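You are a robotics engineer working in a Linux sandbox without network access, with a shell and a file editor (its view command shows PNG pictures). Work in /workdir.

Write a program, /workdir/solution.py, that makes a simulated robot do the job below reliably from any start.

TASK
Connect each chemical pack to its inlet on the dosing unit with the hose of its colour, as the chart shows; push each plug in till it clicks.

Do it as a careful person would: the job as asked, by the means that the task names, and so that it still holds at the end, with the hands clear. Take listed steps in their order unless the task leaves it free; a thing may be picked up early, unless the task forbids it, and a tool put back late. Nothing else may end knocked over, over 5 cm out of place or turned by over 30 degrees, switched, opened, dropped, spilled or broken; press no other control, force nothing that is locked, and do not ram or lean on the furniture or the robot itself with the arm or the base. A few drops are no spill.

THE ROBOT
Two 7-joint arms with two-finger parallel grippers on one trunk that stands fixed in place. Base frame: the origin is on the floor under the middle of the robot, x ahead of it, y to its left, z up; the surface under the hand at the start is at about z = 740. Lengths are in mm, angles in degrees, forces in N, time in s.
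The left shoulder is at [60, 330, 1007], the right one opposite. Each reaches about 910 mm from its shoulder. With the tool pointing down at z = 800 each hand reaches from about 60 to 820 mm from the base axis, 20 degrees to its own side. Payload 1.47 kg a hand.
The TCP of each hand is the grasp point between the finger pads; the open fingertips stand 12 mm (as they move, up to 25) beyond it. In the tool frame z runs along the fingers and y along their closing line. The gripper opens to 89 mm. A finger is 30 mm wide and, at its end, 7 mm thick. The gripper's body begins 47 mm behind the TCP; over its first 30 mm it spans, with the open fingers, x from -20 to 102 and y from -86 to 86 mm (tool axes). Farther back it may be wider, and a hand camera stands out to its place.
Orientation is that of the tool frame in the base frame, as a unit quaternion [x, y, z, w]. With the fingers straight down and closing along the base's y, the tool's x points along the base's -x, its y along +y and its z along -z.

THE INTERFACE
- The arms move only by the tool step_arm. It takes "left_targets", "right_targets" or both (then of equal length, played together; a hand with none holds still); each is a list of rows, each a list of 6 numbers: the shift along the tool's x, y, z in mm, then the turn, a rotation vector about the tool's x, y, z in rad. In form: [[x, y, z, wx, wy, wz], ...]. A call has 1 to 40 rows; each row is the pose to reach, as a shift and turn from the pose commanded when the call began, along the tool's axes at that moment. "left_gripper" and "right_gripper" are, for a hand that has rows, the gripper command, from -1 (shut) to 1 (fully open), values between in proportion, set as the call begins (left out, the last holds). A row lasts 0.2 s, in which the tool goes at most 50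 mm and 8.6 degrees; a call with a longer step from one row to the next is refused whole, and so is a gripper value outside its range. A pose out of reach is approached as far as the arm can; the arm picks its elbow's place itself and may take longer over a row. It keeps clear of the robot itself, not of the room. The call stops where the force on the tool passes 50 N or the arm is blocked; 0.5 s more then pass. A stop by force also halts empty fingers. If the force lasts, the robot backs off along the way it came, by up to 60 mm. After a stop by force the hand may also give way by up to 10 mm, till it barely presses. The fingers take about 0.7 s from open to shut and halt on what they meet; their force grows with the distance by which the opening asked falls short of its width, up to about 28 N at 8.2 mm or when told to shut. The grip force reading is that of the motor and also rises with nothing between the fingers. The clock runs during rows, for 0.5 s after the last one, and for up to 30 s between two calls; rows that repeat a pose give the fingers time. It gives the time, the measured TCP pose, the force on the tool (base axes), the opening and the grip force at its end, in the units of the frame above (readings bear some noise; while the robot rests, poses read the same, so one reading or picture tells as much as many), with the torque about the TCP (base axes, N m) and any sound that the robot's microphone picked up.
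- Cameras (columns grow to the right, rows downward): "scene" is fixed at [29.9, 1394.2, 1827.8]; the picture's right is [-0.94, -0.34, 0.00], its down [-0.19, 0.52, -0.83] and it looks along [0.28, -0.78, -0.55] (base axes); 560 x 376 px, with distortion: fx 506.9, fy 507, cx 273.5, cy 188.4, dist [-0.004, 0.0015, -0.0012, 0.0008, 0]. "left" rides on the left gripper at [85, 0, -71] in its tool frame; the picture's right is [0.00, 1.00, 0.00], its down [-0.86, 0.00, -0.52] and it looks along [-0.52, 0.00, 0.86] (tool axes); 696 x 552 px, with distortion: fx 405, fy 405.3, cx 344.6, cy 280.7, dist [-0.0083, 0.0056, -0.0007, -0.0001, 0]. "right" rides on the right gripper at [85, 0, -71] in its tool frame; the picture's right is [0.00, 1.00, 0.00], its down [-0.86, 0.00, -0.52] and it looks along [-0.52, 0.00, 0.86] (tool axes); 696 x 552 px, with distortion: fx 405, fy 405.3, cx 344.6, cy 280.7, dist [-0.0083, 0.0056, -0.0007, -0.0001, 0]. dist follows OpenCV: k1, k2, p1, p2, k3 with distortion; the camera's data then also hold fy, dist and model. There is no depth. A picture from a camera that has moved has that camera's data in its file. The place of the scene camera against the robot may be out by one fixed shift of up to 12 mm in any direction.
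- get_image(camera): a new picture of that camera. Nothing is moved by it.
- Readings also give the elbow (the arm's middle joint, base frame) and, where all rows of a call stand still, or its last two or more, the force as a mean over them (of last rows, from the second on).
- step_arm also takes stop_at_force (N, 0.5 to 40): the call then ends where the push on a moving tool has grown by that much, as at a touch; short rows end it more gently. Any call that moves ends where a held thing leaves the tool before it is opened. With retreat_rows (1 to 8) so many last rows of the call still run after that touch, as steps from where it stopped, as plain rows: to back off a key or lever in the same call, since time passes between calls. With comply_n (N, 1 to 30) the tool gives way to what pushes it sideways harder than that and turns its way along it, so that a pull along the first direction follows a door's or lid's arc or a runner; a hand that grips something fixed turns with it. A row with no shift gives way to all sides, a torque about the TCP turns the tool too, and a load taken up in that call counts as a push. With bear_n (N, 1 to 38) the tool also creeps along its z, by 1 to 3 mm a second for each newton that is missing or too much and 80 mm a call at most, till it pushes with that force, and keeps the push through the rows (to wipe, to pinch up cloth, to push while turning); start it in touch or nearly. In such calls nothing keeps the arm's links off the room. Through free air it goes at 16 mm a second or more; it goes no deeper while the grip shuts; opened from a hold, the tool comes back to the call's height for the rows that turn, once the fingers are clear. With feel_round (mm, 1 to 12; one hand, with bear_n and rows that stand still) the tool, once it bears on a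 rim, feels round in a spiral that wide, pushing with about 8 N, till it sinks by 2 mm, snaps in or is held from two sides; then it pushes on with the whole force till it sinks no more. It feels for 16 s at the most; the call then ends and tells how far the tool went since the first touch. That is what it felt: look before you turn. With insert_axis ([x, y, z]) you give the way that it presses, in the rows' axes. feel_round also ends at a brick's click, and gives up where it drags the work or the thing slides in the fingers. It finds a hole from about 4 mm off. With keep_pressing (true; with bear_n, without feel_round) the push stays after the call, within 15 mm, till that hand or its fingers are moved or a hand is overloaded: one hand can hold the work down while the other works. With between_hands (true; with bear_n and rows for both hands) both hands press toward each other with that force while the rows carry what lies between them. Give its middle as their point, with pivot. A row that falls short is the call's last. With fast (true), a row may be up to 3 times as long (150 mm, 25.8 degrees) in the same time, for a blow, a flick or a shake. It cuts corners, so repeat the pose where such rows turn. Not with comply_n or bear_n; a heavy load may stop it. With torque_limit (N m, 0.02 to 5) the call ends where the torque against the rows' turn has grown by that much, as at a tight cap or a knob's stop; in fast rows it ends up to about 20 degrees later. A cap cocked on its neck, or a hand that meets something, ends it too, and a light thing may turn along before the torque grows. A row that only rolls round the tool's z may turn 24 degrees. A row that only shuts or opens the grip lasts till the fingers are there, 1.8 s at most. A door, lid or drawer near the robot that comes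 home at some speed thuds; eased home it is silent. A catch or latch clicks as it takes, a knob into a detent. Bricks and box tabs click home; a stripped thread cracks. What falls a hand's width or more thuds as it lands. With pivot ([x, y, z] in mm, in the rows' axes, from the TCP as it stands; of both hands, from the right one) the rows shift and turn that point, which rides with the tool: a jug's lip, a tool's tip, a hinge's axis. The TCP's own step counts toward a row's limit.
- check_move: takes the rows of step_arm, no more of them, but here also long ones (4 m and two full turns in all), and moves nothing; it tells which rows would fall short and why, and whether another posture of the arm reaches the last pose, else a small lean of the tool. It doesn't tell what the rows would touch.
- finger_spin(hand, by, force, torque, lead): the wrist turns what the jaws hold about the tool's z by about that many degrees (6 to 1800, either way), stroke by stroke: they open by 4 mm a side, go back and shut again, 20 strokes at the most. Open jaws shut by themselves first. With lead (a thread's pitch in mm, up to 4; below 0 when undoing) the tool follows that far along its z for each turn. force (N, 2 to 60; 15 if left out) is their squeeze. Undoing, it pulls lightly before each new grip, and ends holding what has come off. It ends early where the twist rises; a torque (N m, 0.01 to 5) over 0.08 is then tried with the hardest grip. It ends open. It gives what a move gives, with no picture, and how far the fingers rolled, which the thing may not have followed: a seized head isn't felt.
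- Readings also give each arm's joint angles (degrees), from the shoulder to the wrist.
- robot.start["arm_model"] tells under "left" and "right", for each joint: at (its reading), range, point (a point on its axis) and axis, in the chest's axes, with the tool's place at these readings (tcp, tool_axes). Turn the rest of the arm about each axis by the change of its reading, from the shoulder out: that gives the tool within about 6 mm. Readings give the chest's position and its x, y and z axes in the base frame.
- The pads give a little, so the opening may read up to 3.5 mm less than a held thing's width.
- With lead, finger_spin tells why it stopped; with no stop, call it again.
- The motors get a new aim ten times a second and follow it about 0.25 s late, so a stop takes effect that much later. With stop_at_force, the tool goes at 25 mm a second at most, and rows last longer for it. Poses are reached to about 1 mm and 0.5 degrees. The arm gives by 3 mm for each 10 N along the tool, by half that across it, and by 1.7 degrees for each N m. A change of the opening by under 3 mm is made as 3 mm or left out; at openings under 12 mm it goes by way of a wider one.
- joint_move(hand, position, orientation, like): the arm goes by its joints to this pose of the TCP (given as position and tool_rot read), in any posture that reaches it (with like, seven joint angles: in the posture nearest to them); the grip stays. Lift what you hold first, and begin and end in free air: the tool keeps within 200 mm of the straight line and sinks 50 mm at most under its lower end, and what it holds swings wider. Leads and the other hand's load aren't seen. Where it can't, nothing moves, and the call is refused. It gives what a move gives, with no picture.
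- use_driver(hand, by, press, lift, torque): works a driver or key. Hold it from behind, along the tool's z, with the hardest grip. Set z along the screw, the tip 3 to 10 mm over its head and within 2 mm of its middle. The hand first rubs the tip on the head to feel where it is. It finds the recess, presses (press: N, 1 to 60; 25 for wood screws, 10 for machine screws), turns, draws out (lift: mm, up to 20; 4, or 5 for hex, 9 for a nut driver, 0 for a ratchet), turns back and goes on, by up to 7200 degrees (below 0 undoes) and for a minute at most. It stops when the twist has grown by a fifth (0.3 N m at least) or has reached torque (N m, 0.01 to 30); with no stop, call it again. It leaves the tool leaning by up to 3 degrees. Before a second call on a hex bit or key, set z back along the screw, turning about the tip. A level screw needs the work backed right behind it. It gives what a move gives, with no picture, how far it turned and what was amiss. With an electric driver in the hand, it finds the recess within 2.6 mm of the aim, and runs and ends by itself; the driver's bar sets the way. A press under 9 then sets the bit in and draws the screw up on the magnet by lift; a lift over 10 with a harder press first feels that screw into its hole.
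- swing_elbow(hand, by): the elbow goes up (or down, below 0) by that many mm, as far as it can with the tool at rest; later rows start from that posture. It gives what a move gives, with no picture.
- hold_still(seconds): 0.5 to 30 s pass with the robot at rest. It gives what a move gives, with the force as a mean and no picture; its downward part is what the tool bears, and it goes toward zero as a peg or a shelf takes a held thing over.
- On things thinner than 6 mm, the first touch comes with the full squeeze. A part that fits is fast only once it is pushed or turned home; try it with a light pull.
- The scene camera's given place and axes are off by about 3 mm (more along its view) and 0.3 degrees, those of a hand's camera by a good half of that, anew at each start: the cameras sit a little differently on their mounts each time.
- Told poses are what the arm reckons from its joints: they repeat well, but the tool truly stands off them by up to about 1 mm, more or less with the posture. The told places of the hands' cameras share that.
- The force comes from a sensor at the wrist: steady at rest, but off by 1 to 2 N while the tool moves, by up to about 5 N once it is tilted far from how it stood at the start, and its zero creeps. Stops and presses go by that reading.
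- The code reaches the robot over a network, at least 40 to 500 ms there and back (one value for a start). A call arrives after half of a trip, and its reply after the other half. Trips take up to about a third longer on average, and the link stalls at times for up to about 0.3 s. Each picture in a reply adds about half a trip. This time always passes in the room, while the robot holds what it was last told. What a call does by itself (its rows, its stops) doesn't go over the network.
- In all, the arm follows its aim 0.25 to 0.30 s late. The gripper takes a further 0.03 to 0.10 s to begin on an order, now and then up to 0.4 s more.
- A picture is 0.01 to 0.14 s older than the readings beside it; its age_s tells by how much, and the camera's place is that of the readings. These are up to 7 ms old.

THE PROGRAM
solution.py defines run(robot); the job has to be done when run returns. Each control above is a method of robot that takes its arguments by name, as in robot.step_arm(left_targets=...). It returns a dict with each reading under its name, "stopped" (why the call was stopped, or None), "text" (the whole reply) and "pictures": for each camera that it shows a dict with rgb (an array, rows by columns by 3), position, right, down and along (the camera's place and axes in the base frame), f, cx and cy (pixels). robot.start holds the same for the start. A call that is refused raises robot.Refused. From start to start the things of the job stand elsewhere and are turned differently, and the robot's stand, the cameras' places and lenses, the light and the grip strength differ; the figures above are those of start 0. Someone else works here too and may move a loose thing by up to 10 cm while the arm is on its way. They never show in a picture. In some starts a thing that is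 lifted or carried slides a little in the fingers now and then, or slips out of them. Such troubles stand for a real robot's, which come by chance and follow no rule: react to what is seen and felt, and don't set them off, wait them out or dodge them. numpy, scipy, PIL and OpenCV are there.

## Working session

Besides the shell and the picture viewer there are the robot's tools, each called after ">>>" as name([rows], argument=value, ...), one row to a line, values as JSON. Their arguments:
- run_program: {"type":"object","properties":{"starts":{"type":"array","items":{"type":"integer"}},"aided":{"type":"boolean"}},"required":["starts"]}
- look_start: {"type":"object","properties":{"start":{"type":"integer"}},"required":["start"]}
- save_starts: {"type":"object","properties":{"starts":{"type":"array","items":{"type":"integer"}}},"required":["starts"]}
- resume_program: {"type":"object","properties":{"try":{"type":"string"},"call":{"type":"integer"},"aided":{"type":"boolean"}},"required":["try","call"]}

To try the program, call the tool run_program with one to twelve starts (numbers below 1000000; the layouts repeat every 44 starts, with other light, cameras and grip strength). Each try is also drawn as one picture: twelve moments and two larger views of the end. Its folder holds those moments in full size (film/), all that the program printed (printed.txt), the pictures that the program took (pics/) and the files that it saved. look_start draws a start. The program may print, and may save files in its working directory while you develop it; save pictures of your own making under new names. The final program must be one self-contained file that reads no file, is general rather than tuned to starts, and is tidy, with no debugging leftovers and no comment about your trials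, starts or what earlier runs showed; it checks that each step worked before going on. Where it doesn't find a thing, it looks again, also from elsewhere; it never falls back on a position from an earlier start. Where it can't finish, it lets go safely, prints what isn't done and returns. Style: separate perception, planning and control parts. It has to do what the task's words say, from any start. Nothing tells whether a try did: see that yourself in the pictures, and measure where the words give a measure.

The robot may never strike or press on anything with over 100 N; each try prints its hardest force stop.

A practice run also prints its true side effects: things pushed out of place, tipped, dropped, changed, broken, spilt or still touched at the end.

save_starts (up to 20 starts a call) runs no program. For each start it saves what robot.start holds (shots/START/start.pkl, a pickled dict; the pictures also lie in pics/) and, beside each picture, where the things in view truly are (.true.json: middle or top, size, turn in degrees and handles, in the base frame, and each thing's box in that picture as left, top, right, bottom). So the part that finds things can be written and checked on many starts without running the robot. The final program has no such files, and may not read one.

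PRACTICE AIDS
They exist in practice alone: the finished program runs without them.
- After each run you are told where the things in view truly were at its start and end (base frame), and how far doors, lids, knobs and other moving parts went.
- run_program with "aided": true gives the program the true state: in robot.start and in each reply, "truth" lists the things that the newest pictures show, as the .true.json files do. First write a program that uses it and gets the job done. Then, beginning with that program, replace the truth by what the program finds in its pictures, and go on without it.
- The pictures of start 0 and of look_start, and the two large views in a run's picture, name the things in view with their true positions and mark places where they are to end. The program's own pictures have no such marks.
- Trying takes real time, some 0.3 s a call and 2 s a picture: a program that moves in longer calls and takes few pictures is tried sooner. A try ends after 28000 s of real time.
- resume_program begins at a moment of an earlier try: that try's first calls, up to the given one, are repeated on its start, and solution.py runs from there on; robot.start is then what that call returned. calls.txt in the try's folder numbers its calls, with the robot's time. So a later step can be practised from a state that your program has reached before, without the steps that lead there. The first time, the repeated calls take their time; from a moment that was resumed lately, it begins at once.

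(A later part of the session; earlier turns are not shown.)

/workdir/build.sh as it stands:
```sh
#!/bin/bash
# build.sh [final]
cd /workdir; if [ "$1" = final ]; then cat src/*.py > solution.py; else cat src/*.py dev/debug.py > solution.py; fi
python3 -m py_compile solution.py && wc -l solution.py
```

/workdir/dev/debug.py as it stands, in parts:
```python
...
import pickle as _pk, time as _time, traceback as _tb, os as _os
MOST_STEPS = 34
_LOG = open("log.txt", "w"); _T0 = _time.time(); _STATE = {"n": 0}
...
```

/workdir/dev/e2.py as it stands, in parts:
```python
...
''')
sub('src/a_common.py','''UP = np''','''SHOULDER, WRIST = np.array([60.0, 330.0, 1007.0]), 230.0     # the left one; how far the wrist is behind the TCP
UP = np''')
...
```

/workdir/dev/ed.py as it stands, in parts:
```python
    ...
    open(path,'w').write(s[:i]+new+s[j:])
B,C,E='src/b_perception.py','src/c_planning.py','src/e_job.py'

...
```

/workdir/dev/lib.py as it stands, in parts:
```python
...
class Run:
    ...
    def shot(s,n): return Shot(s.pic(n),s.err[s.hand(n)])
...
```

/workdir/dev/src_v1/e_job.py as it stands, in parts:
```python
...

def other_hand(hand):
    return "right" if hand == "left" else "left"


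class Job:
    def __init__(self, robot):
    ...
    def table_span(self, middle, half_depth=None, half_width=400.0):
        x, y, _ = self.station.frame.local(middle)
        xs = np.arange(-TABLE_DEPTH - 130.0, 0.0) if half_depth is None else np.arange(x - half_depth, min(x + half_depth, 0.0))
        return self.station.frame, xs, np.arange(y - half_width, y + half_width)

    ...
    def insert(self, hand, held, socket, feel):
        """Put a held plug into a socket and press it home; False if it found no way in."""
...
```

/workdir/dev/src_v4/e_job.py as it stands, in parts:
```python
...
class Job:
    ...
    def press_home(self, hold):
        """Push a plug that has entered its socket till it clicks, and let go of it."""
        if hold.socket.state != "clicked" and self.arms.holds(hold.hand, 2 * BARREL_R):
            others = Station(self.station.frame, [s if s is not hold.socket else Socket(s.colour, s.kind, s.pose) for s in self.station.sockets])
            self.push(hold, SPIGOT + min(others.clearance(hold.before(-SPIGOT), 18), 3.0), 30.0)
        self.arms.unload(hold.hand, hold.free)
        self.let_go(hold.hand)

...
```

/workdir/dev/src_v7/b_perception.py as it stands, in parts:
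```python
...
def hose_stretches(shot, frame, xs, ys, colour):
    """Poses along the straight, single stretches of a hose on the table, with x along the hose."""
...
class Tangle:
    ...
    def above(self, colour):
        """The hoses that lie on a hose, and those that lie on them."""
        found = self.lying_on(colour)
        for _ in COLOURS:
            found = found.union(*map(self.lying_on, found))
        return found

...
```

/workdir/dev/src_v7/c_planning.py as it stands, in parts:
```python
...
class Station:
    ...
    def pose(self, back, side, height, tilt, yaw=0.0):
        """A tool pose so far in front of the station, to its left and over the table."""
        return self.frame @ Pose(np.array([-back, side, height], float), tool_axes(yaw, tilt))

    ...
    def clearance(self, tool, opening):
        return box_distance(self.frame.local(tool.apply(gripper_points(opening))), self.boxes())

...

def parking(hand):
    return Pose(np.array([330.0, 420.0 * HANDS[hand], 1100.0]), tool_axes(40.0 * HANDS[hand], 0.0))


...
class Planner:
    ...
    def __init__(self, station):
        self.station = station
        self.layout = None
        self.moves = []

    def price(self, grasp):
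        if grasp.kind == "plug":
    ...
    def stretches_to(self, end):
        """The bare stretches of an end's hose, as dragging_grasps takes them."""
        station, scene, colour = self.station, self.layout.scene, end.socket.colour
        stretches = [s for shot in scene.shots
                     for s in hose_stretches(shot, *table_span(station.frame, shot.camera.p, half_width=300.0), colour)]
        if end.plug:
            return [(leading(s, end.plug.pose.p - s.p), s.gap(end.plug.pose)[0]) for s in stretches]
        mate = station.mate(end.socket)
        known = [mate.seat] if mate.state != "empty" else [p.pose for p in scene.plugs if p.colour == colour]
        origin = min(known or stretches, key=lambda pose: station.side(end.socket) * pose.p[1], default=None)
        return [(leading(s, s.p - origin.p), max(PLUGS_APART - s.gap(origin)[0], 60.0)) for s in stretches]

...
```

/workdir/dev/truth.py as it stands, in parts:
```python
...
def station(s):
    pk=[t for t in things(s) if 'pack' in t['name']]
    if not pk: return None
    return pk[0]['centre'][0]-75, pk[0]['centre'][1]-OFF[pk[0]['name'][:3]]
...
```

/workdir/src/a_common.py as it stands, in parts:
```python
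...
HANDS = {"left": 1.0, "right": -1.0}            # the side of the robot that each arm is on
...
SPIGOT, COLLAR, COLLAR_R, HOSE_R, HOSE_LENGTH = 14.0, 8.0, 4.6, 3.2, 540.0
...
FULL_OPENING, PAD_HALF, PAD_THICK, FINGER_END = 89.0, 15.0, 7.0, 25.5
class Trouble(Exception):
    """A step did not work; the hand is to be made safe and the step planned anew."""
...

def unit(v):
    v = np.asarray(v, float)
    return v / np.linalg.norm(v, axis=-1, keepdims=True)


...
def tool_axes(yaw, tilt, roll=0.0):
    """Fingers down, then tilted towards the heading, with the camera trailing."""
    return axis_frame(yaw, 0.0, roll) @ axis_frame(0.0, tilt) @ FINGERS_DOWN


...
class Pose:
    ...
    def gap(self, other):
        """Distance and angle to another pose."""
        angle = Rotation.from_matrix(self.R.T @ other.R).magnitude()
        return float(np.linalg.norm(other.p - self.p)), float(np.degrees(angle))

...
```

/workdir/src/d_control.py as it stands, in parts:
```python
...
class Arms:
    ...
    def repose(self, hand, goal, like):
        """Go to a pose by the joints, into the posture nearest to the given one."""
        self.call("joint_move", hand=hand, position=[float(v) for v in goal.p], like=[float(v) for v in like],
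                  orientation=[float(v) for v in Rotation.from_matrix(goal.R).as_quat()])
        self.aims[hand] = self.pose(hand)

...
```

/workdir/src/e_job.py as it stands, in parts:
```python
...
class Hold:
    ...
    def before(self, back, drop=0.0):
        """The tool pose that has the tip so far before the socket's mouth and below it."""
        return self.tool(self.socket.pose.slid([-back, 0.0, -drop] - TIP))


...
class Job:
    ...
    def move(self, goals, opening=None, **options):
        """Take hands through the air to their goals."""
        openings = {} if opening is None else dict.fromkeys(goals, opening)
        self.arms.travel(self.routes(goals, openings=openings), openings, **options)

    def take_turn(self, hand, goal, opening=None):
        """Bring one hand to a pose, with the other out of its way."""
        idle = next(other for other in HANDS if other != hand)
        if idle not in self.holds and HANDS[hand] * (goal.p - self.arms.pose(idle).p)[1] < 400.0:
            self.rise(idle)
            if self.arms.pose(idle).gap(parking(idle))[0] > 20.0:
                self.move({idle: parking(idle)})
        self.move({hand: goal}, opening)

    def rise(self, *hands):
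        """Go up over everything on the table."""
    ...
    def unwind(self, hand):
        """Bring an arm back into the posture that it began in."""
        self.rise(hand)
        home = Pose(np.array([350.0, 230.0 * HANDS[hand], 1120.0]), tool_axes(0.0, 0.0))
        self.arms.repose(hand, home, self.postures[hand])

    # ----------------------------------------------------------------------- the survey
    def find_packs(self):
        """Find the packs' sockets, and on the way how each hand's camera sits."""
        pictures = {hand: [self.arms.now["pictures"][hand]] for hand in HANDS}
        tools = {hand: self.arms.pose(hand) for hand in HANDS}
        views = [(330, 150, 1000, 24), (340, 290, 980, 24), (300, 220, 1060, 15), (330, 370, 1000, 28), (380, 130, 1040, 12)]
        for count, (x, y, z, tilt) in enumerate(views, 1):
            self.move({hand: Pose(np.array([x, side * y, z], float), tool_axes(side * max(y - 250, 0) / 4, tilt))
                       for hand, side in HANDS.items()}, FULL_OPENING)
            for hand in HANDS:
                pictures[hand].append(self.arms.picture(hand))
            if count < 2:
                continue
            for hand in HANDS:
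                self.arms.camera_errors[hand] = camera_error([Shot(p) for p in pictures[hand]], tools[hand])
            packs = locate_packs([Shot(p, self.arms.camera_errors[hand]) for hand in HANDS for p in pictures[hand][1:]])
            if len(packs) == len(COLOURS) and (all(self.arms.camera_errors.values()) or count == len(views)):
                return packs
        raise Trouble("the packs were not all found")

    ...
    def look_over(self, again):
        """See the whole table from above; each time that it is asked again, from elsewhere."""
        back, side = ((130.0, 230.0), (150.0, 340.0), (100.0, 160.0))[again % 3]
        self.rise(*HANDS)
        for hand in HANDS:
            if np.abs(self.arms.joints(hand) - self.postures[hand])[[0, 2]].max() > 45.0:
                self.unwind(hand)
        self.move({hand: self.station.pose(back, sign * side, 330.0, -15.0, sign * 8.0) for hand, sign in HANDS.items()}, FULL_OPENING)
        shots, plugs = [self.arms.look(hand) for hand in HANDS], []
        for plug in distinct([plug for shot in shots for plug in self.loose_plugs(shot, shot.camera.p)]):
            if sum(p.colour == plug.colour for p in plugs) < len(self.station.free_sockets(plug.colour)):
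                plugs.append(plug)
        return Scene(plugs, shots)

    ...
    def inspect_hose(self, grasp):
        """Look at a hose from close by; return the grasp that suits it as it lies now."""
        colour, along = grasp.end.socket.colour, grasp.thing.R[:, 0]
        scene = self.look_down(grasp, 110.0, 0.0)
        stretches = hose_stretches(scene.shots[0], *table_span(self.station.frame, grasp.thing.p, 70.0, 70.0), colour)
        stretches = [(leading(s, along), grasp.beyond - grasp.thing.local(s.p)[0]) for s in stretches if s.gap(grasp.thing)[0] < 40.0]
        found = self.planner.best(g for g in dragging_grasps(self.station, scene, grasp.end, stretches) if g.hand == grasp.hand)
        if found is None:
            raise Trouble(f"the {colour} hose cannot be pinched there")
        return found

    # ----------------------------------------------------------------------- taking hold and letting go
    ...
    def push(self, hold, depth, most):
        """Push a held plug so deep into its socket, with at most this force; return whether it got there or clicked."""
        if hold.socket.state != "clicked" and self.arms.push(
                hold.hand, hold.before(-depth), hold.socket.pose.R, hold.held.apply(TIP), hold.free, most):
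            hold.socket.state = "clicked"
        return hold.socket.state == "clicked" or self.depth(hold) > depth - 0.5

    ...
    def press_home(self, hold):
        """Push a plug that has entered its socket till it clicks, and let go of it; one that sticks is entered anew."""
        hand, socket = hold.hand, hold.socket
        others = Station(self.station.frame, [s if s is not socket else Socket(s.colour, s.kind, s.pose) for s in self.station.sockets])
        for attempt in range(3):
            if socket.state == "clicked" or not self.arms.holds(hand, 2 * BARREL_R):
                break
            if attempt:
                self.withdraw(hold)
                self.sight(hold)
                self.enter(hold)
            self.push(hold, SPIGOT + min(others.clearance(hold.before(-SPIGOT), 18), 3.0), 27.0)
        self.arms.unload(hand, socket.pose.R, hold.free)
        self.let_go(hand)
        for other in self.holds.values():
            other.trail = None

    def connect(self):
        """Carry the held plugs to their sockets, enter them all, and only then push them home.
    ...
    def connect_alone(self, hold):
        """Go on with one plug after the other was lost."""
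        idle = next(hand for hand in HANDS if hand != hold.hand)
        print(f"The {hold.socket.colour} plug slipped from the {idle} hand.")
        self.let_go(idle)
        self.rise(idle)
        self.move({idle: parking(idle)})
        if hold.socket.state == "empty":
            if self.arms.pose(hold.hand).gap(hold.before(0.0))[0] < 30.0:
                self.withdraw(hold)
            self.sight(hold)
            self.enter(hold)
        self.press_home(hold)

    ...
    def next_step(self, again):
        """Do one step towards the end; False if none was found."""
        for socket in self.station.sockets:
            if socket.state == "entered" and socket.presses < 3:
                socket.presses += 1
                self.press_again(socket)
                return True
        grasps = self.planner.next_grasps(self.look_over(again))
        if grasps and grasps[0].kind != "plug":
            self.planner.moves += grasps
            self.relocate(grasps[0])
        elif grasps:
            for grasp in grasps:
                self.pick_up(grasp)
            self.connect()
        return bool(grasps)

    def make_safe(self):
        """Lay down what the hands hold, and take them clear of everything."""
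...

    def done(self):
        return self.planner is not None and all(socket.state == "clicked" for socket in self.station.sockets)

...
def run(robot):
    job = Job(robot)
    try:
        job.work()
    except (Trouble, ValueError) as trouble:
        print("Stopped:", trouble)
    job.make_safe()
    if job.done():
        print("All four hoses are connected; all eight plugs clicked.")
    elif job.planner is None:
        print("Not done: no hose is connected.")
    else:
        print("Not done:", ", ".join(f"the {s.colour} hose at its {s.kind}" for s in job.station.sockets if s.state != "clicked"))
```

```bash
cd /workdir && cat dev/ed.py && python3 - <<'EOF'
import re
def sub(path, a, b):
    s=open(path).read(); assert s.count(a)==1, (path, a, s.count(a)); open(path,'w').write(s.replace(a,b))
E='src/e_job.py'; C='src/c_planning.py'
sub(E,'''    def take_turn(self, hand, goal, opening=None):
        """Bring one hand to a pose, with the other out of its way."""
        idle = next(other for other in HANDS if other != hand)
        if idle not in self.holds and HANDS[hand] * (goal.p - self.arms.pose(idle).p)[1] < 400.0:
            self.rise(idle)
            if self.arms.pose(idle).gap(parking(idle))[0] > 20.0:
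                self.move({idle: parking(idle)})
        self.move({hand: goal}, opening)
''','''    def make_room(self, hand, goal):
        """Take the other hand out of this one's way to a pose."""
        idle = other_hand(hand)
        if idle not in self.holds and HANDS[hand] * (goal.p - self.arms.pose(idle).p)[1] < 400.0:
            self.rise(idle)
            if self.arms.pose(idle).gap(parking(idle))[0] > 20.0:
                self.move({idle: parking(idle)})

    def take_turn(self, hand, goal, opening=None):
        self.make_room(hand, goal)
        self.move({hand: goal}, opening)
''')
sub(E,'''        """Bring an arm back into the posture that it began in."""
        self.rise(hand)
        home = Pose(np.array([350.0, 230.0 * HANDS[hand], 1120.0]), tool_axes(0.0, 0.0))
        self.arms.repose(hand, home, self.postures[hand])
''','''        """Bring an arm back into the posture that it began in, if it finds a way there."""
        home = Pose(np.array([350.0, 230.0 * HANDS[hand], 1120.0]), tool_axes(0.0, 0.0))
        for approach in (self.make_room, self.take_turn):
            with suppress(Trouble):
                self.rise(hand)
                approach(hand, home)
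            with suppress(Trouble):
                return self.arms.repose(hand, home, self.postures[hand])
''')
sub(E,'''                    for hand in HANDS:
                        with suppress(Trouble):
                            self.unwind(hand)
''','''                    for hand in HANDS:
                        self.unwind(hand)
''')
sub(E,'''        idle = next(hand for hand in HANDS if hand != hold.hand)
''','''        idle = other_hand(hold.hand)
''')
sub('src/a_common.py','''def unit(v):''','''def other_hand(hand):
    return "right" if hand == "left" else "left"


def unit(v):''')
sub(E,'''        if found is None:
            raise Trouble(f"the {colour} hose cannot be pinched there")
''','''        if found is None:
            self.planner.barred.append(grasp.thing)
            raise Trouble(f"the {colour} hose cannot be pinched there")
''')
sub(E,'''            self.connect()
        return bool(grasps)
''','''            self.connect()
        self.planner.barred.clear()
        return bool(grasps)
''')
sub(E,'''        """Push a plug that has entered its socket till it clicks, and let go of it; one that sticks is entered anew."""
''','''        """Push a plug that has entered its socket till it clicks, and let go of it.

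        One that sticks is entered anew; where the fingers would meet the station first, it is left for a fresh hold.
        """
''')
sub(E,'''            self.push(hold, SPIGOT + min(others.clearance(hold.before(-SPIGOT), 18), 3.0), 27.0)
''','''            if self.push(hold, SPIGOT + min(others.clearance(hold.before(-SPIGOT), 18), 3.0), 27.0):
                break
''')
sub(C,'''        self.moves = []
''','''        self.moves = []
        self.barred = []        # where a hose could not be pinched, since the table last changed
''')
sub(C,'''                     for s in hose_stretches(shot, *table_span(station.frame, shot.camera.p, half_width=300.0), colour)]
''','''                     for s in hose_stretches(shot, *table_span(station.frame, shot.camera.p, half_width=300.0), colour)
                     if all(s.gap(spot)[0] > 40.0 for spot in self.barred)]
''')
EOF
cp -r src dev/src_v8; ./build.sh
```

```text
import re
def sub(path, old, new, count=1):
    s=open(path).read()
    assert s.count(old)>=1, (path, old[:60])
    open(path,'w').write(s.replace(old,new,count))
def between(path, start, end, new):
    s=open(path).read()
    i=s.index(start); j=s.index(end,i) if end else len(s)
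    open(path,'w').write(s[:i]+new+s[j:])
B,C,E='src/b_perception.py','src/c_planning.py','src/e_job.py'

# ---- perception
2256 solution.py
```

>>> run_program(starts=[49,73,44,46,48,51,52,53,54,55,65,93])

```text
start 49: the program ran to its end; ended at 822 s after 382 calls; force stops 0; side effects: none; picture: runs/022_start49/film.png
truly, at the start (base frame, mm): red hose middle [368.0, -62.0, 746.0]; red hose plug middle [412.0, 224.0, 749.0], turned 166.0 degrees; red hose plug middle [366.0, -354.0, 749.0], turned -1.0 degrees; blue hose middle [273.0, 45.0, 744.0]; blue hose plug middle [256.0, 338.0, 749.0], turned 155.0 degrees; blue hose plug middle [292.0, -247.0, 749.0], turned 41.0 degrees; green hose middle [430.0, 82.0, 744.0]; green hose plug middle [440.0, 375.0, 749.0], turned 121.0 degrees; green hose plug middle [420.0, -211.0, 749.0], turned 62.0 degrees; yellow hose middle [326.0, 32.0, 744.0]; yellow hose plug middle [375.0, 307.0, 749.0], turned 4.0 degrees; yellow hose plug middle [175.0, -192.0, 696.0], turned 134.0 degrees; sanitiser pack middle [585.0, -195.0, 825.0], turned -90.0 degrees; rinse aid pack middle [585.0, -305.0, 825.0], turned -90.0 degrees; detergent pack middle [585.0, 215.0, 825.0], turned -90.0 degrees
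truly, at the end (base frame, mm): red hose middle [357.0, 102.0, 764.0]; red hose plug middle [500.0, 215.0, 790.0], turned 90.0 degrees; red hose plug middle [499.0, -20.0, 790.0], turned 90.0 degrees; blue hose middle [357.0, -190.0, 764.0]; blue hose plug middle [499.0, -80.0, 790.0], turned 146.0 degrees; blue hose plug middle [500.0, -305.0, 790.0], turned -173.0 degrees; green hose middle [365.0, -44.0, 764.0]; green hose plug middle [499.0, 100.0, 790.0], turned -11.0 degrees; green hose plug middle [500.0, -195.0, 790.0], turned -156.0 degrees; yellow hose middle [361.0, 187.0, 771.0]; yellow hose plug middle [500.0, 325.0, 790.0], turned 78.0 degrees; yellow hose plug middle [499.0, 40.0, 790.0], turned 93.0 degrees; sanitiser pack middle [586.0, -195.0, 825.0], turned -90.0 degrees; rinse aid pack middle [586.0, -305.0, 825.0], turned -90.0 degrees; detergent pack middle [586.0, 215.0, 825.0], turned -90.0 degrees; descaler pack middle [586.0, 325.0, 825.0], turned -90.0 degrees
Trying anew: the yellow plug has slid too far in the fingers
All four hoses are connected; all eight plugs clicked.
calls 382 real 929 s

start 73: the program ran to its end; ended at 925 s after 416 calls; force stops 0; side effects: none; picture: runs/022_start73/film.png
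truly, at the start (base frame, mm): red hose middle [421.0, -151.0, 746.0]; red hose plug middle [485.0, 134.0, 749.0], turned 166.0 degrees; red hose plug middle [384.0, -441.0, 749.0], turned -4.0 degrees; blue hose middle [252.0, 33.0, 744.0]; blue hose plug middle [254.0, -260.0, 749.0], turned 16.0 degrees; green hose middle [436.0, -67.0, 745.0]; green hose plug middle [430.0, 225.0, 749.0], turned 177.0 degrees; green hose plug middle [471.0, -358.0, 750.0], turned 11.0 degrees; yellow hose middle [352.0, -120.0, 744.0]; yellow hose plug middle [367.0, 173.0, 749.0], turned 167.0 degrees; yellow hose plug middle [338.0, -412.0, 749.0], turned 25.0 degrees; detergent pack middle [585.0, 165.0, 825.0], turned -90.0 degrees; descaler pack middle [585.0, 275.0, 825.0], turned -90.0 degrees
truly, at the end (base frame, mm): red hose middle [357.0, 41.0, 765.0]; red hose plug middle [500.0, 165.0, 790.0], turned -90.0 degrees; red hose plug middle [499.0, -70.0, 790.0], turned -89.0 degrees; blue hose middle [357.0, -240.0, 764.0]; blue hose plug middle [499.0, -130.0, 790.0], turned 167.0 degrees; blue hose plug middle [500.0, -355.0, 790.0], turned 114.0 degrees; green hose middle [365.0, -100.0, 764.0]; green hose plug middle [499.0, 50.0, 790.0], turned 4.0 degrees; green hose plug middle [500.0, -245.0, 790.0], turned 128.0 degrees; yellow hose middle [361.0, 130.0, 765.0]; yellow hose plug middle [500.0, 275.0, 790.0], turned 15.0 degrees; yellow hose plug middle [499.0, -10.0, 790.0], turned -138.0 degrees; sanitiser pack middle [586.0, -245.0, 825.0], turned -90.0 degrees; rinse aid pack middle [586.0, -355.0, 825.0], turned -90.0 degrees; detergent pack middle [586.0, 165.0, 825.0], turned -90.0 degrees; descaler pack middle [586.0, 275.0, 825.0], turned -90.0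 degrees
Trying anew: the red hose cannot be pinched there
Trying anew: the blue plug has slid too far in the fingers
All four hoses are connected; all eight plugs clicked.
calls 416 real 978 s

start 44: the program ran to its end; ended at 845 s after 485 calls; force stops 0; side effects: none; picture: runs/022_start44/film.png
truly, at the start (base frame, mm): red hose middle [497.0, -98.0, 745.0]; red hose plug middle [570.0, 178.0, 749.0], turned -115.0 degrees; red hose plug middle [514.0, -385.0, 749.0], turned -175.0 degrees; blue hose middle [412.0, -32.0, 744.0]; blue hose plug middle [376.0, 259.0, 749.0], turned 177.0 degrees; blue hose plug middle [450.0, -323.0, 749.0], turned 23.0 degrees; green hose middle [562.0, -14.0, 744.0]; green hose plug middle [537.0, 276.0, 749.0], turned 174.0 degrees; green hose plug middle [563.0, -306.0, 749.0], turned 40.0 degrees; yellow hose middle [520.0, 131.0, 745.0]; yellow hose plug middle [488.0, 422.0, 749.0], turned 122.0 degrees; yellow hose plug middle [584.0, -154.0, 749.0], turned -75.0 degrees
truly, at the end (base frame, mm): red hose middle [456.0, 98.0, 764.0]; red hose plug middle [600.0, 215.0, 790.0], turned 13.0 degrees; red hose plug middle [599.0, -20.0, 790.0], turned 104.0 degrees; blue hose middle [457.0, -190.0, 763.0]; blue hose plug middle [599.0, -80.0, 790.0], turned -90.0 degrees; blue hose plug middle [600.0, -305.0, 790.0], turned -162.0 degrees; green hose middle [467.0, -39.0, 763.0]; green hose plug middle [599.0, 100.0, 790.0], turned 124.0 degrees; green hose plug middle [600.0, -195.0, 790.0], turned -139.0 degrees; yellow hose middle [463.0, 193.0, 763.0]; yellow hose plug middle [599.0, 40.0, 790.0], turned -89.0 degrees; sanitiser pack middle [686.0, -195.0, 825.0], turned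 -90.0 degrees; rinse aid pack middle [686.0, -305.0, 825.0], turned -90.0 degrees; detergent pack middle [686.0, 215.0, 825.0], turned -90.0 degrees
Trying anew: the red plug has slid too far in the fingers
All four hoses are connected; all eight plugs clicked.
calls 485 real 995 s

start 46: the program ran to its end; ended at 629 s after 341 calls; force stops 0; side effects: none; picture: runs/022_start46/film.png
truly, at the start (base frame, mm): red hose middle [382.0, 17.0, 744.0]; red hose plug middle [385.0, 309.0, 749.0], turned 94.0 degrees; red hose plug middle [379.0, -276.0, 749.0], turned 21.0 degrees; blue hose middle [312.0, 24.0, 744.0]; blue hose plug middle [305.0, 317.0, 749.0], turned 172.0 degrees; blue hose plug middle [321.0, -269.0, 749.0], turned 18.0 degrees; green hose middle [496.0, 84.0, 744.0]; green hose plug middle [523.0, 375.0, 749.0], turned 165.0 degrees; green hose plug middle [471.0, -208.0, 749.0], turned 6.0 degrees; yellow hose middle [467.0, 192.0, 744.0]; yellow hose plug middle [506.0, 483.0, 749.0], turned 163.0 degrees; yellow hose plug middle [429.0, -98.0, 749.0], turned 20.0 degrees; sanitiser pack middle [635.0, -145.0, 825.0], turned -90.0 degrees; detergent pack middle [635.0, 265.0, 825.0], turned -90.0 degrees
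truly, at the end (base frame, mm): red hose middle [407.0, 154.0, 764.0]; red hose plug middle [550.0, 265.0, 790.0], turned -101.0 degrees; red hose plug middle [549.0, 30.0, 790.0], turned -21.0 degrees; blue hose middle [407.0, -141.0, 764.0]; blue hose plug middle [549.0, -30.0, 790.0], turned -136.0 degrees; blue hose plug middle [550.0, -255.0, 790.0], turned 162.0 degrees; green hose middle [415.0, 6.0, 764.0]; green hose plug middle [549.0, 150.0, 790.0], turned 177.0 degrees; green hose plug middle [550.0, -145.0, 790.0], turned -164.0 degrees; yellow hose middle [412.0, 233.0, 765.0]; yellow hose plug middle [550.0, 375.0, 790.0], turned 39.0 degrees; yellow hose plug middle [549.0, 90.0, 790.0], turned -136.0 degrees; sanitiser pack middle [636.0, -145.0, 825.0], turned -90.0 degrees; rinse aid pack middle [636.0, -255.0, 825.0], turned -90.0 degrees; detergent pack middle [636.0, 265.0, 825.0], turned -90.0 degrees; descaler pack middle [636.0, 375.0, 825.0], turned -90.0 degrees
All four hoses are connected; all eight plugs clicked.
calls 341 real 743 s

start 48: the program ran to its end; ended at 711 s after 347 calls; force stops 0; side effects: none; picture: runs/022_start48/film.png
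truly, at the start (base frame, mm): red hose middle [463.0, -123.0, 745.0]; red hose plug middle [403.0, 162.0, 749.0], turned -169.0 degrees; red hose plug middle [473.0, -410.0, 749.0], turned -6.0 degrees; blue hose middle [388.0, 154.0, 744.0]; blue hose plug middle [395.0, 447.0, 749.0], turned 172.0 degrees; blue hose plug middle [385.0, -139.0, 749.0], turned 20.0 degrees; green hose middle [549.0, -87.0, 744.0]; green hose plug middle [518.0, 204.0, 749.0], turned 176.0 degrees; green hose plug middle [582.0, -379.0, 749.0], turned 19.0 degrees; yellow hose middle [446.0, -26.0, 744.0]; yellow hose plug middle [468.0, 265.0, 749.0], turned 142.0 degrees; yellow hose plug middle [430.0, -318.0, 749.0], turned 126.0 degrees; detergent pack middle [685.0, 215.0, 825.0], turned -90.0 degrees
truly, at the end (base frame, mm): red hose middle [456.0, 101.0, 764.0]; red hose plug middle [600.0, 215.0, 790.0], turned -39.0 degrees; red hose plug middle [599.0, -20.0, 790.0], turned -45.0 degrees; blue hose middle [457.0, -191.0, 764.0]; blue hose plug middle [599.0, -80.0, 790.0], turned 77.0 degrees; blue hose plug middle [600.0, -305.0, 790.0], turned 136.0 degrees; green hose middle [465.0, -51.0, 763.0]; green hose plug middle [599.0, 100.0, 790.0], turned 0.0 degrees; green hose plug middle [600.0, -195.0, 790.0], turned 145.0 degrees; yellow hose middle [462.0, 176.0, 767.0]; yellow hose plug middle [600.0, 325.0, 790.0], turned 24.0 degrees; yellow hose plug middle [599.0, 40.0, 790.0], turned -18.0 degrees; sanitiser pack middle [686.0, -195.0, 825.0], turned -90.0 degrees; rinse aid pack middle [686.0, -305.0, 825.0], turned -90.0 degrees; detergent pack middle [686.0, 215.0, 825.0], turned -90.0 degrees
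All four hoses are connected; all eight plugs clicked.
calls 347 real 796 s

start 51: the program ran to its end; ended at 515 s after 310 calls; force stops 0; side effects: none; picture: runs/022_start51/film.png
truly, at the start (base frame, mm): red hose middle [434.0, -179.0, 744.0]; red hose plug middle [380.0, 109.0, 749.0], turned 14.0 degrees; red hose plug middle [489.0, -466.0, 749.0], turned 59.0 degrees; blue hose middle [363.0, 66.0, 744.0]; blue hose plug middle [372.0, 359.0, 749.0], turned 170.0 degrees; blue hose plug middle [356.0, -227.0, 749.0], turned 14.0 degrees; green hose middle [496.0, 19.0, 744.0]; green hose plug middle [473.0, 311.0, 749.0], turned 175.0 degrees; green hose plug middle [521.0, -273.0, 749.0], turned 16.0 degrees; yellow hose middle [418.0, -120.0, 746.0]; yellow hose plug middle [449.0, 170.0, 749.0], turned 172.0 degrees; yellow hose plug middle [372.0, -409.0, 749.0], turned 129.0 degrees; detergent pack middle [635.0, 165.0, 825.0], turned -90.0 degrees
truly, at the end (base frame, mm): red hose middle [407.0, 51.0, 762.0]; red hose plug middle [550.0, 165.0, 790.0], turned -150.0 degrees; red hose plug middle [549.0, -70.0, 790.0], turned -103.0 degrees; blue hose middle [407.0, -238.0, 765.0]; blue hose plug middle [549.0, -130.0, 790.0], turned 145.0 degrees; blue hose plug middle [550.0, -355.0, 790.0], turned 115.0 degrees; green hose middle [415.0, -94.0, 763.0]; green hose plug middle [549.0, 50.0, 790.0], turned -43.0 degrees; green hose plug middle [550.0, -245.0, 789.0], turned -175.0 degrees; yellow hose middle [411.0, 129.0, 767.0]; yellow hose plug middle [548.0, -10.0, 790.0], turned -64.0 degrees; sanitiser pack middle [636.0, -245.0, 825.0], turned -90.0 degrees; rinse aid pack middle [636.0, -355.0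, 825.0], turned -90.0 degrees; detergent pack middle [636.0, 165.0, 825.0], turned -90.0 degrees; descaler pack middle [636.0, 275.0, 825.0], turned -90.0 degrees
All four hoses are connected; all eight plugs clicked.
calls 310 real 673 s

start 52: the program ran to its end; ended at 744 s after 386 calls; force stops 0; side effects: none; picture: runs/022_start52/film.png
truly, at the start (base frame, mm): red hose middle [356.0, -69.0, 746.0]; red hose plug middle [459.0, 197.0, 749.0], turned 148.0 degrees; red hose plug middle [343.0, -356.0, 749.0], turned 7.0 degrees; blue hose middle [280.0, 73.0, 744.0]; blue hose plug middle [301.0, 365.0, 749.0], turned 166.0 degrees; blue hose plug middle [261.0, -220.0, 749.0], turned 12.0 degrees; green hose middle [400.0, -21.0, 744.0]; green hose plug middle [341.0, 264.0, 749.0], turned 150.0 degrees; green hose plug middle [463.0, -308.0, 749.0], turned 43.0 degrees; yellow hose middle [411.0, 133.0, 746.0]; yellow hose plug middle [358.0, 422.0, 749.0], turned -171.0 degrees; yellow hose plug middle [480.0, -151.0, 749.0], turned 14.0 degrees; sanitiser pack middle [585.0, -195.0, 825.0], turned -90.0 degrees; rinse aid pack middle [585.0, -305.0, 825.0], turned -90.0 degrees; detergent pack middle [585.0, 215.0, 825.0], turned -90.0 degrees; descaler pack middle [585.0, 325.0, 825.0], turned -90.0 degrees
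truly, at the end (base frame, mm): red hose middle [357.0, 96.0, 763.0]; red hose plug middle [500.0, 215.0, 790.0], turned 90.0 degrees; red hose plug middle [499.0, -20.0, 790.0], turned 90.0 degrees; blue hose middle [357.0, -192.0, 763.0]; blue hose plug middle [499.0, -80.0, 790.0], turned -19.0 degrees; blue hose plug middle [499.0, -305.0, 790.0], turned -91.0 degrees; green hose middle [365.0, -52.0, 762.0]; green hose plug middle [499.0, 100.0, 790.0], turned -37.0 degrees; green hose plug middle [500.0, -195.0, 790.0], turned 177.0 degrees; yellow hose middle [363.0, 175.0, 767.0]; yellow hose plug middle [500.0, 324.0, 790.0], turned 91.0 degrees; yellow hose plug middle [499.0, 40.0, 790.0], turned 89.0 degrees; sanitiser pack middle [586.0, -195.0, 825.0], turned -90.0 degrees; rinse aid pack middle [586.0, -305.0, 825.0], turned -90.0 degrees; detergent pack middle [586.0, 215.0, 825.0], turned -90.0 degrees; descaler pack middle [586.0, 325.0, 825.0], turned -90.0 degrees
All four hoses are connected; all eight plugs clicked.
calls 386 real 809 s

start 53: the program ran to its end; ended at 555 s after 321 calls; force stops 0; side effects: none; picture: runs/022_start53/film.png
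truly, at the start (base frame, mm): red hose middle [469.0, -44.0, 744.0]; red hose plug middle [494.0, 248.0, 749.0], turned 90.0 degrees; red hose plug middle [445.0, -336.0, 749.0], turned 17.0 degrees; blue hose middle [348.0, 194.0, 744.0]; blue hose plug middle [369.0, 486.0, 749.0], turned 166.0 degrees; blue hose plug middle [328.0, -99.0, 749.0], turned 12.0 degrees; green hose middle [512.0, 135.0, 744.0]; green hose plug middle [510.0, 428.0, 749.0], turned 171.0 degrees; green hose plug middle [517.0, -158.0, 749.0], turned 12.0 degrees; yellow hose middle [380.0, 61.0, 744.0]; yellow hose plug middle [421.0, 351.0, 749.0], turned 162.0 degrees; yellow hose plug middle [339.0, -229.0, 749.0], turned 26.0 degrees; sanitiser pack middle [635.0, -145.0, 825.0], turned -90.0 degrees
truly, at the end (base frame, mm): red hose middle [407.0, 157.0, 764.0]; red hose plug middle [550.0, 265.0, 790.0], turned -53.0 degrees; red hose plug middle [549.0, 30.0, 790.0], turned -158.0 degrees; blue hose middle [407.0, -140.0, 765.0]; blue hose plug middle [549.0, -30.0, 790.0], turned 173.0 degrees; blue hose plug middle [550.0, -255.0, 790.0], turned 49.0 degrees; green hose middle [415.0, 2.0, 764.0]; green hose plug middle [549.0, 150.0, 790.0], turned 175.0 degrees; green hose plug middle [550.0, -145.0, 790.0], turned -73.0 degrees; yellow hose middle [412.0, 225.0, 767.0]; yellow hose plug middle [550.0, 375.0, 790.0], turned 20.0 degrees; yellow hose plug middle [549.0, 90.0, 790.0], turned 46.0 degrees; sanitiser pack middle [636.0, -145.0, 825.0], turned -90.0 degrees; rinse aid pack middle [636.0, -255.0, 825.0], turned -90.0 degrees; detergent pack middle [636.0, 265.0, 825.0], turned -90.0 degrees; descaler pack middle [636.0, 375.0, 825.0], turned -90.0 degrees
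All four hoses are connected; all eight plugs clicked.
calls 321 real 659 s

start 54: the program ran to its end; ended at 785 s after 399 calls; force stops 0; side effects: none; picture: runs/022_start54/film.png
truly, at the start (base frame, mm): red hose middle [462.0, -84.0, 745.0]; red hose plug middle [532.0, 200.0, 749.0], turned -102.0 degrees; red hose plug middle [404.0, -372.0, 749.0], turned 139.0 degrees; blue hose middle [360.0, 69.0, 744.0]; blue hose plug middle [402.0, 360.0, 749.0], turned 162.0 degrees; blue hose plug middle [319.0, -221.0, 749.0], turned 8.0 degrees; green hose middle [515.0, -17.0, 744.0]; green hose plug middle [490.0, 274.0, 749.0], turned 167.0 degrees; green hose plug middle [526.0, -309.0, 749.0], turned 38.0 degrees; yellow hose middle [428.0, 49.0, 744.0]; yellow hose plug middle [455.0, 341.0, 749.0], turned 165.0 degrees; yellow hose plug middle [402.0, -243.0, 749.0], turned 20.0 degrees; detergent pack middle [635.0, 165.0, 825.0], turned -90.0 degrees
truly, at the end (base frame, mm): red hose middle [407.0, 47.0, 764.0]; red hose plug middle [550.0, 165.0, 790.0], turned 90.0 degrees; red hose plug middle [549.0, -70.0, 790.0], turned 90.0 degrees; blue hose middle [407.0, -241.0, 764.0]; blue hose plug middle [549.0, -130.0, 790.0], turned -151.0 degrees; blue hose plug middle [550.0, -355.0, 790.0], turned 134.0 degrees; green hose middle [415.0, -96.0, 763.0]; green hose plug middle [549.0, 50.0, 790.0], turned -43.0 degrees; green hose plug middle [550.0, -245.0, 790.0], turned 171.0 degrees; yellow hose middle [411.0, 127.0, 768.0]; yellow hose plug middle [550.0, 275.0, 790.0], turned 18.0 degrees; yellow hose plug middle [549.0, -10.0, 790.0], turned -22.0 degrees; sanitiser pack middle [636.0, -245.0, 825.0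], turned -90.0 degrees; rinse aid pack middle [636.0, -355.0, 825.0], turned -90.0 degrees; detergent pack middle [636.0, 165.0, 825.0], turned -90.0 degrees; descaler pack middle [636.0, 275.0, 825.0], turned -90.0 degrees
Trying anew: the yellow plug has slid too far in the fingers
All four hoses are connected; all eight plugs clicked.
calls 399 real 875 s

start 55: the program ran to its end; ended at 597 s after 325 calls; force stops 0; side effects: none; picture: runs/022_start55/film.png
truly, at the start (base frame, mm): red hose middle [343.0, -80.0, 745.0]; red hose plug middle [369.0, 212.0, 749.0], turned -96.0 degrees; red hose plug middle [327.0, -372.0, 749.0], turned 139.0 degrees; blue hose middle [319.0, 104.0, 744.0]; blue hose plug middle [341.0, 396.0, 749.0], turned 167.0 degrees; blue hose plug middle [299.0, -188.0, 749.0], turned 12.0 degrees; green hose middle [430.0, 45.0, 744.0]; green hose plug middle [449.0, 337.0, 749.0], turned 166.0 degrees; green hose plug middle [413.0, -247.0, 749.0], turned 9.0 degrees; yellow hose middle [356.0, 11.0, 744.0]; yellow hose plug middle [353.0, 304.0, 749.0], turned 140.0 degrees; yellow hose plug middle [358.0, -282.0, 749.0], turned 88.0 degrees; detergent pack middle [585.0, 215.0, 825.0], turned -90.0 degrees; sanitiser pack middle [585.0, -195.0, 825.0], turned -90.0 degrees; descaler pack middle [585.0, 325.0, 825.0], turned -90.0 degrees; rinse aid pack middle [585.0, -305.0, 825.0], turned -90.0 degrees
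truly, at the end (base frame, mm): red hose middle [356.0, 103.0, 763.0]; red hose plug middle [500.0, 215.0, 790.0], turned -42.0 degrees; red hose plug middle [499.0, -20.0, 790.0], turned -161.0 degrees; blue hose middle [357.0, -188.0, 763.0]; blue hose plug middle [499.0, -80.0, 790.0], turned -30.0 degrees; blue hose plug middle [500.0, -305.0, 790.0], turned 161.0 degrees; green hose middle [365.0, -49.0, 763.0]; green hose plug middle [499.0, 100.0, 790.0], turned -75.0 degrees; green hose plug middle [499.0, -195.0, 790.0], turned -85.0 degrees; yellow hose middle [361.0, 180.0, 766.0]; yellow hose plug middle [500.0, 325.0, 790.0], turned -12.0 degrees; yellow hose plug middle [499.0, 40.0, 790.0], turned -139.0 degrees; sanitiser pack middle [586.0, -195.0, 825.0], turned -90.0 degrees; rinse aid pack middle [586.0, -305.0, 825.0], turned -90.0 degrees; detergent pack middle [586.0, 215.0, 825.0], turned -90.0 degrees; descaler pack middle [586.0, 325.0, 825.0], turned -90.0 degrees
All four hoses are connected; all eight plugs clicked.
calls 325 real 696 s

start 65: the program ran to its end; ended at 675 s after 385 calls; force stops 0; side effects: none; picture: runs/022_start65/film.png
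truly, at the start (base frame, mm): red hose middle [424.0, -65.0, 745.0]; red hose plug middle [352.0, 218.0, 749.0], turned 34.0 degrees; red hose plug middle [459.0, -353.0, 749.0], turned 13.0 degrees; blue hose middle [267.0, -65.0, 744.0]; blue hose plug middle [273.0, 228.0, 749.0], turned 169.0 degrees; blue hose plug middle [262.0, -358.0, 749.0], turned 15.0 degrees; green hose middle [488.0, -226.0, 744.0]; green hose plug middle [488.0, 67.0, 749.0], turned 137.0 degrees; green hose plug middle [495.0, -518.0, 749.0], turned 74.0 degrees; yellow hose middle [451.0, 43.0, 744.0]; yellow hose plug middle [442.0, 334.0, 749.0], turned -177.0 degrees; yellow hose plug middle [472.0, -246.0, 750.0], turned 4.0 degrees; detergent pack middle [585.0, 115.0, 825.0], turned -90.0 degrees; descaler pack middle [585.0, 225.0, 825.0], turned -90.0 degrees; sanitiser pack middle [585.0, -295.0, 825.0], turned -90.0 degrees
truly, at the end (base frame, mm): red hose middle [357.0, 2.0, 764.0]; red hose plug middle [500.0, 115.0, 790.0], turned -70.0 degrees; red hose plug middle [499.0, -120.0, 790.0], turned -158.0 degrees; blue hose middle [357.0, -288.0, 763.0]; blue hose plug middle [499.0, -180.0, 790.0], turned -64.0 degrees; blue hose plug middle [500.0, -405.0, 790.0], turned 154.0 degrees; green hose middle [363.0, -146.0, 769.0]; green hose plug middle [499.0, 0.0, 790.0], turned 91.0 degrees; green hose plug middle [500.0, -295.0, 790.0], turned 90.0 degrees; yellow hose middle [361.0, 78.0, 767.0]; yellow hose plug middle [499.0, -60.0, 790.0], turned 179.0 degrees; sanitiser pack middle [586.0, -295.0, 825.0], turned -90.0 degrees; rinse aid pack middle [586.0, -405.0, 825.0], turned -90.0 degrees; detergent pack middle [586.0, 115.0, 825.0], turned -90.0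 degrees; descaler pack middle [586.0, 225.0, 825.0], turned -90.0 degrees
All four hoses are connected; all eight plugs clicked.
calls 385 real 765 s

start 93: the program ran to its end; ended at 625 s after 347 calls; force stops 0; side effects: none; picture: runs/022_start93/film.png
truly, at the start (base frame, mm): red hose middle [368.0, -62.0, 746.0]; red hose plug middle [412.0, 224.0, 749.0], turned 166.0 degrees; red hose plug middle [366.0, -354.0, 749.0], turned -2.0 degrees; blue hose middle [273.0, 45.0, 744.0]; blue hose plug middle [256.0, 338.0, 749.0], turned 155.0 degrees; blue hose plug middle [292.0, -247.0, 749.0], turned 41.0 degrees; green hose middle [430.0, 82.0, 744.0]; green hose plug middle [440.0, 375.0, 749.0], turned 121.0 degrees; green hose plug middle [420.0, -211.0, 749.0], turned 62.0 degrees; yellow hose middle [326.0, 32.0, 744.0]; yellow hose plug middle [375.0, 307.0, 749.0], turned 4.0 degrees; yellow hose plug middle [175.0, -192.0, 696.0], turned 134.0 degrees; detergent pack middle [585.0, 215.0, 825.0], turned -90.0 degrees; sanitiser pack middle [585.0, -195.0, 825.0], turned -90.0 degrees; descaler pack middle [585.0, 325.0, 825.0], turned -90.0 degrees; rinse aid pack middle [585.0, -305.0, 825.0], turned -90.0 degrees
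truly, at the end (base frame, mm): red hose middle [357.0, 99.0, 764.0]; red hose plug middle [500.0, 215.0, 790.0], turned 90.0 degrees; red hose plug middle [499.0, -20.0, 790.0], turned 91.0 degrees; blue hose middle [357.0, -191.0, 764.0]; blue hose plug middle [499.0, -80.0, 790.0], turned -145.0 degrees; blue hose plug middle [500.0, -305.0, 790.0], turned -113.0 degrees; green hose middle [366.0, -47.0, 762.0]; green hose plug middle [499.0, 100.0, 790.0], turned -38.0 degrees; green hose plug middle [500.0, -195.0, 790.0], turned -112.0 degrees; yellow hose middle [361.0, 186.0, 771.0]; yellow hose plug middle [499.0, 40.0, 790.0], turned 47.0 degrees; sanitiser pack middle [586.0, -195.0, 825.0], turned -90.0 degrees; rinse aid pack middle [586.0, -305.0, 825.0], turned -90.0 degrees; detergent pack middle [586.0, 215.0, 825.0], turned -90.0 degrees; descaler pack middle [586.0, 325.0, 825.0], turned -90.0 degrees
All four hoses are connected; all eight plugs clicked.
calls 347 real 747 s
```

View /workdir/runs/022_start65/film.png

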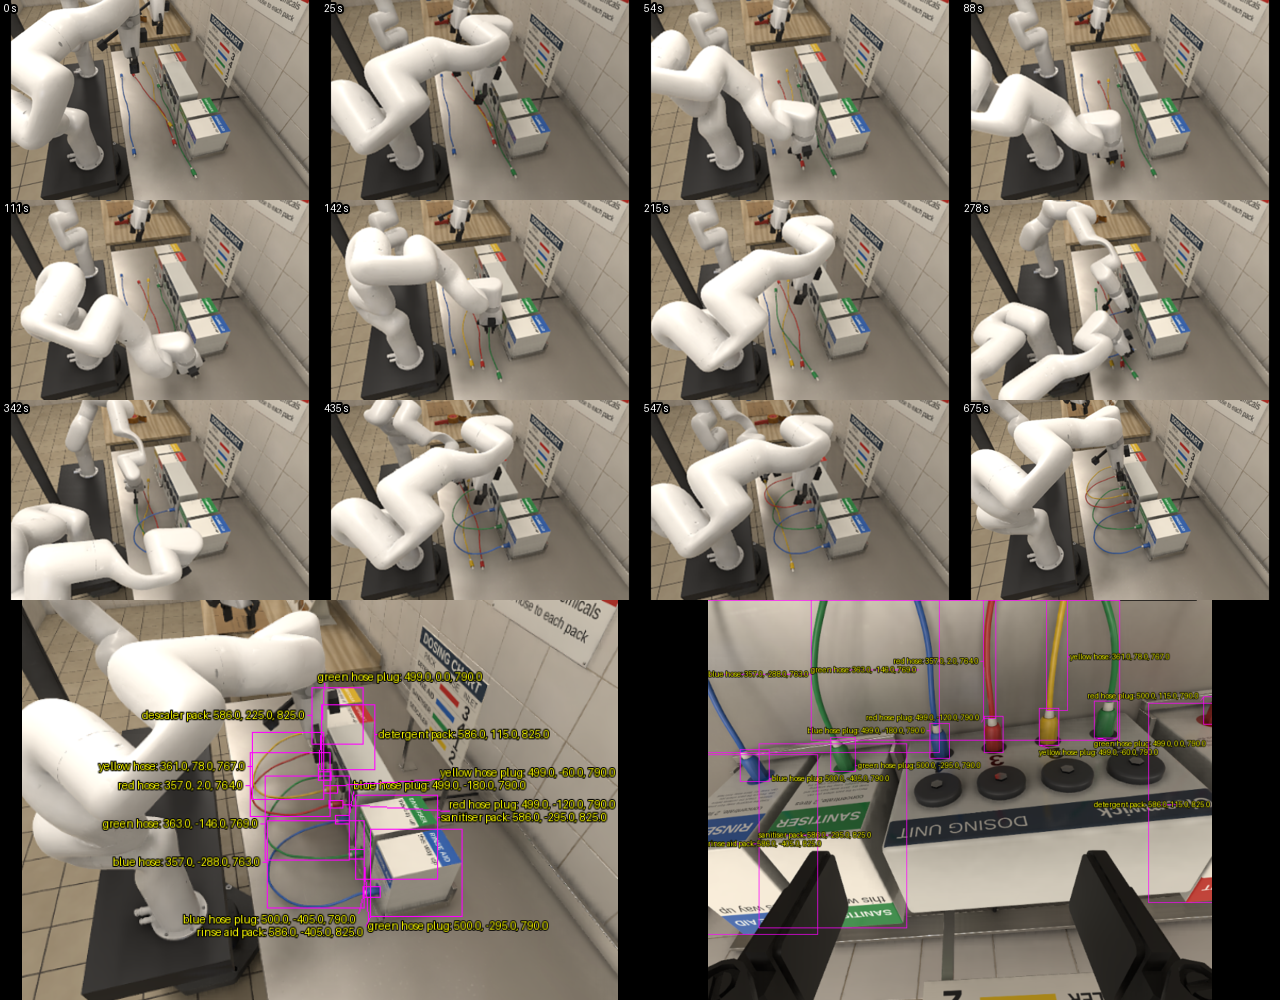

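```bash
cd /workdir; for s in 44 51 65 93; do echo == $s; grep "standoff" runs/022_start$s/log.txt | tail -8 | tr '\n' ';'; echo; done; grep -h "TROUBLE\|HEARD" runs/022_*/log.txt | cut -d' ' -f2- | sort | uniq -c; grep -h -A1 "> unwind" runs/022_*/log.txt | grep -c unwind
```

```text
== 44
#476 standoff 476 red -1.25;#476 standoff 476 yellow 0.25;#478 standoff 478 yellow -0.75;#478 standoff 478 green -0.25;#482 standoff 482 green -1.25;#482 standoff 482 blue 0.75;#484 standoff 484 red 0.00;#484 standoff 484 blue 1.00;
== 51
#299 standoff 299 red -1.75;#299 standoff 299 yellow -1.50;#303 standoff 303 yellow 2.00;#303 standoff 303 green 1.50;#307 standoff 307 green -0.50;#307 standoff 307 blue -1.25;#309 standoff 309 red -0.75;#309 standoff 309 blue -1.75;
== 65
#376 standoff 376 red -1.75;#376 standoff 376 yellow -3.25;#378 standoff 378 yellow -0.75;#378 standoff 378 green -1.25;#382 standoff 382 green -1.00;#382 standoff 382 blue 0.50;#384 standoff 384 red -1.00;#384 standoff 384 blue -0.50;
== 93
#338 standoff 338 red -2.25;#338 standoff 338 yellow -1.75;#340 standoff 340 yellow -1.00;#340 standoff 340 green -1.00;#344 standoff 344 green -0.50;#344 standoff 344 blue -1.00;#346 standoff 346 red -1.25;#346 standoff 346 blue -2.00;
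      1 TROUBLE the blue plug has slid too far in the fingers
      1 TROUBLE the red hose cannot be pinched there
      1 TROUBLE the red plug has slid too far in the fingers
      2 TROUBLE the yellow plug has slid too far in the fingers
32
```

```bash
cd /workdir && grep -c MOVED runs/0{19,20,21,22}_*/log.txt | grep -v ":0"; python3 - <<'EOF'
import sys; sys.path.insert(0,'dev')
from ed import *
sub(C,'''def parking(hand):
''','''def overview(station, again=0):
    """The poses from which the hands see the whole table; others each time that they are asked for again."""
    back, side = ((130.0, 230.0), (150.0, 340.0), (100.0, 160.0))[again % 3]
    return {hand: station.pose(back, sign * side, 330.0, -15.0, sign * 8.0) for hand, sign in HANDS.items()}


def parking(hand):
''')
sub(E,'''        """See the whole table from above; each time that it is asked again, from elsewhere."""
        back, side = ((130.0, 230.0), (150.0, 340.0), (100.0, 160.0))[again % 3]
''','''        """See the whole table from above."""
''')
sub(E,'''        self.move({hand: self.station.pose(back, sign * side, 330.0, -15.0, sign * 8.0) for hand, sign in HANDS.items()}, FULL_OPENING)
''','''        self.move(overview(self.station, again), FULL_OPENING)
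''')
sub(E,'''    def done(self):
''','''    def stand_back(self):
        self.make_safe()
        if self.station:
            with suppress(Trouble):
                self.move(overview(self.station), FULL_OPENING)

    def done(self):
''')
sub(E,'''    job.make_safe()
    if job.done():''','''    job.stand_back()
    if job.done():''')
EOF
./build.sh; sed -i 's/^MOST_STEPS = 34/MOST_STEPS = 45/' dev/debug.py; ./build.sh
```

```text
2267 solution.py
2267 solution.py
```

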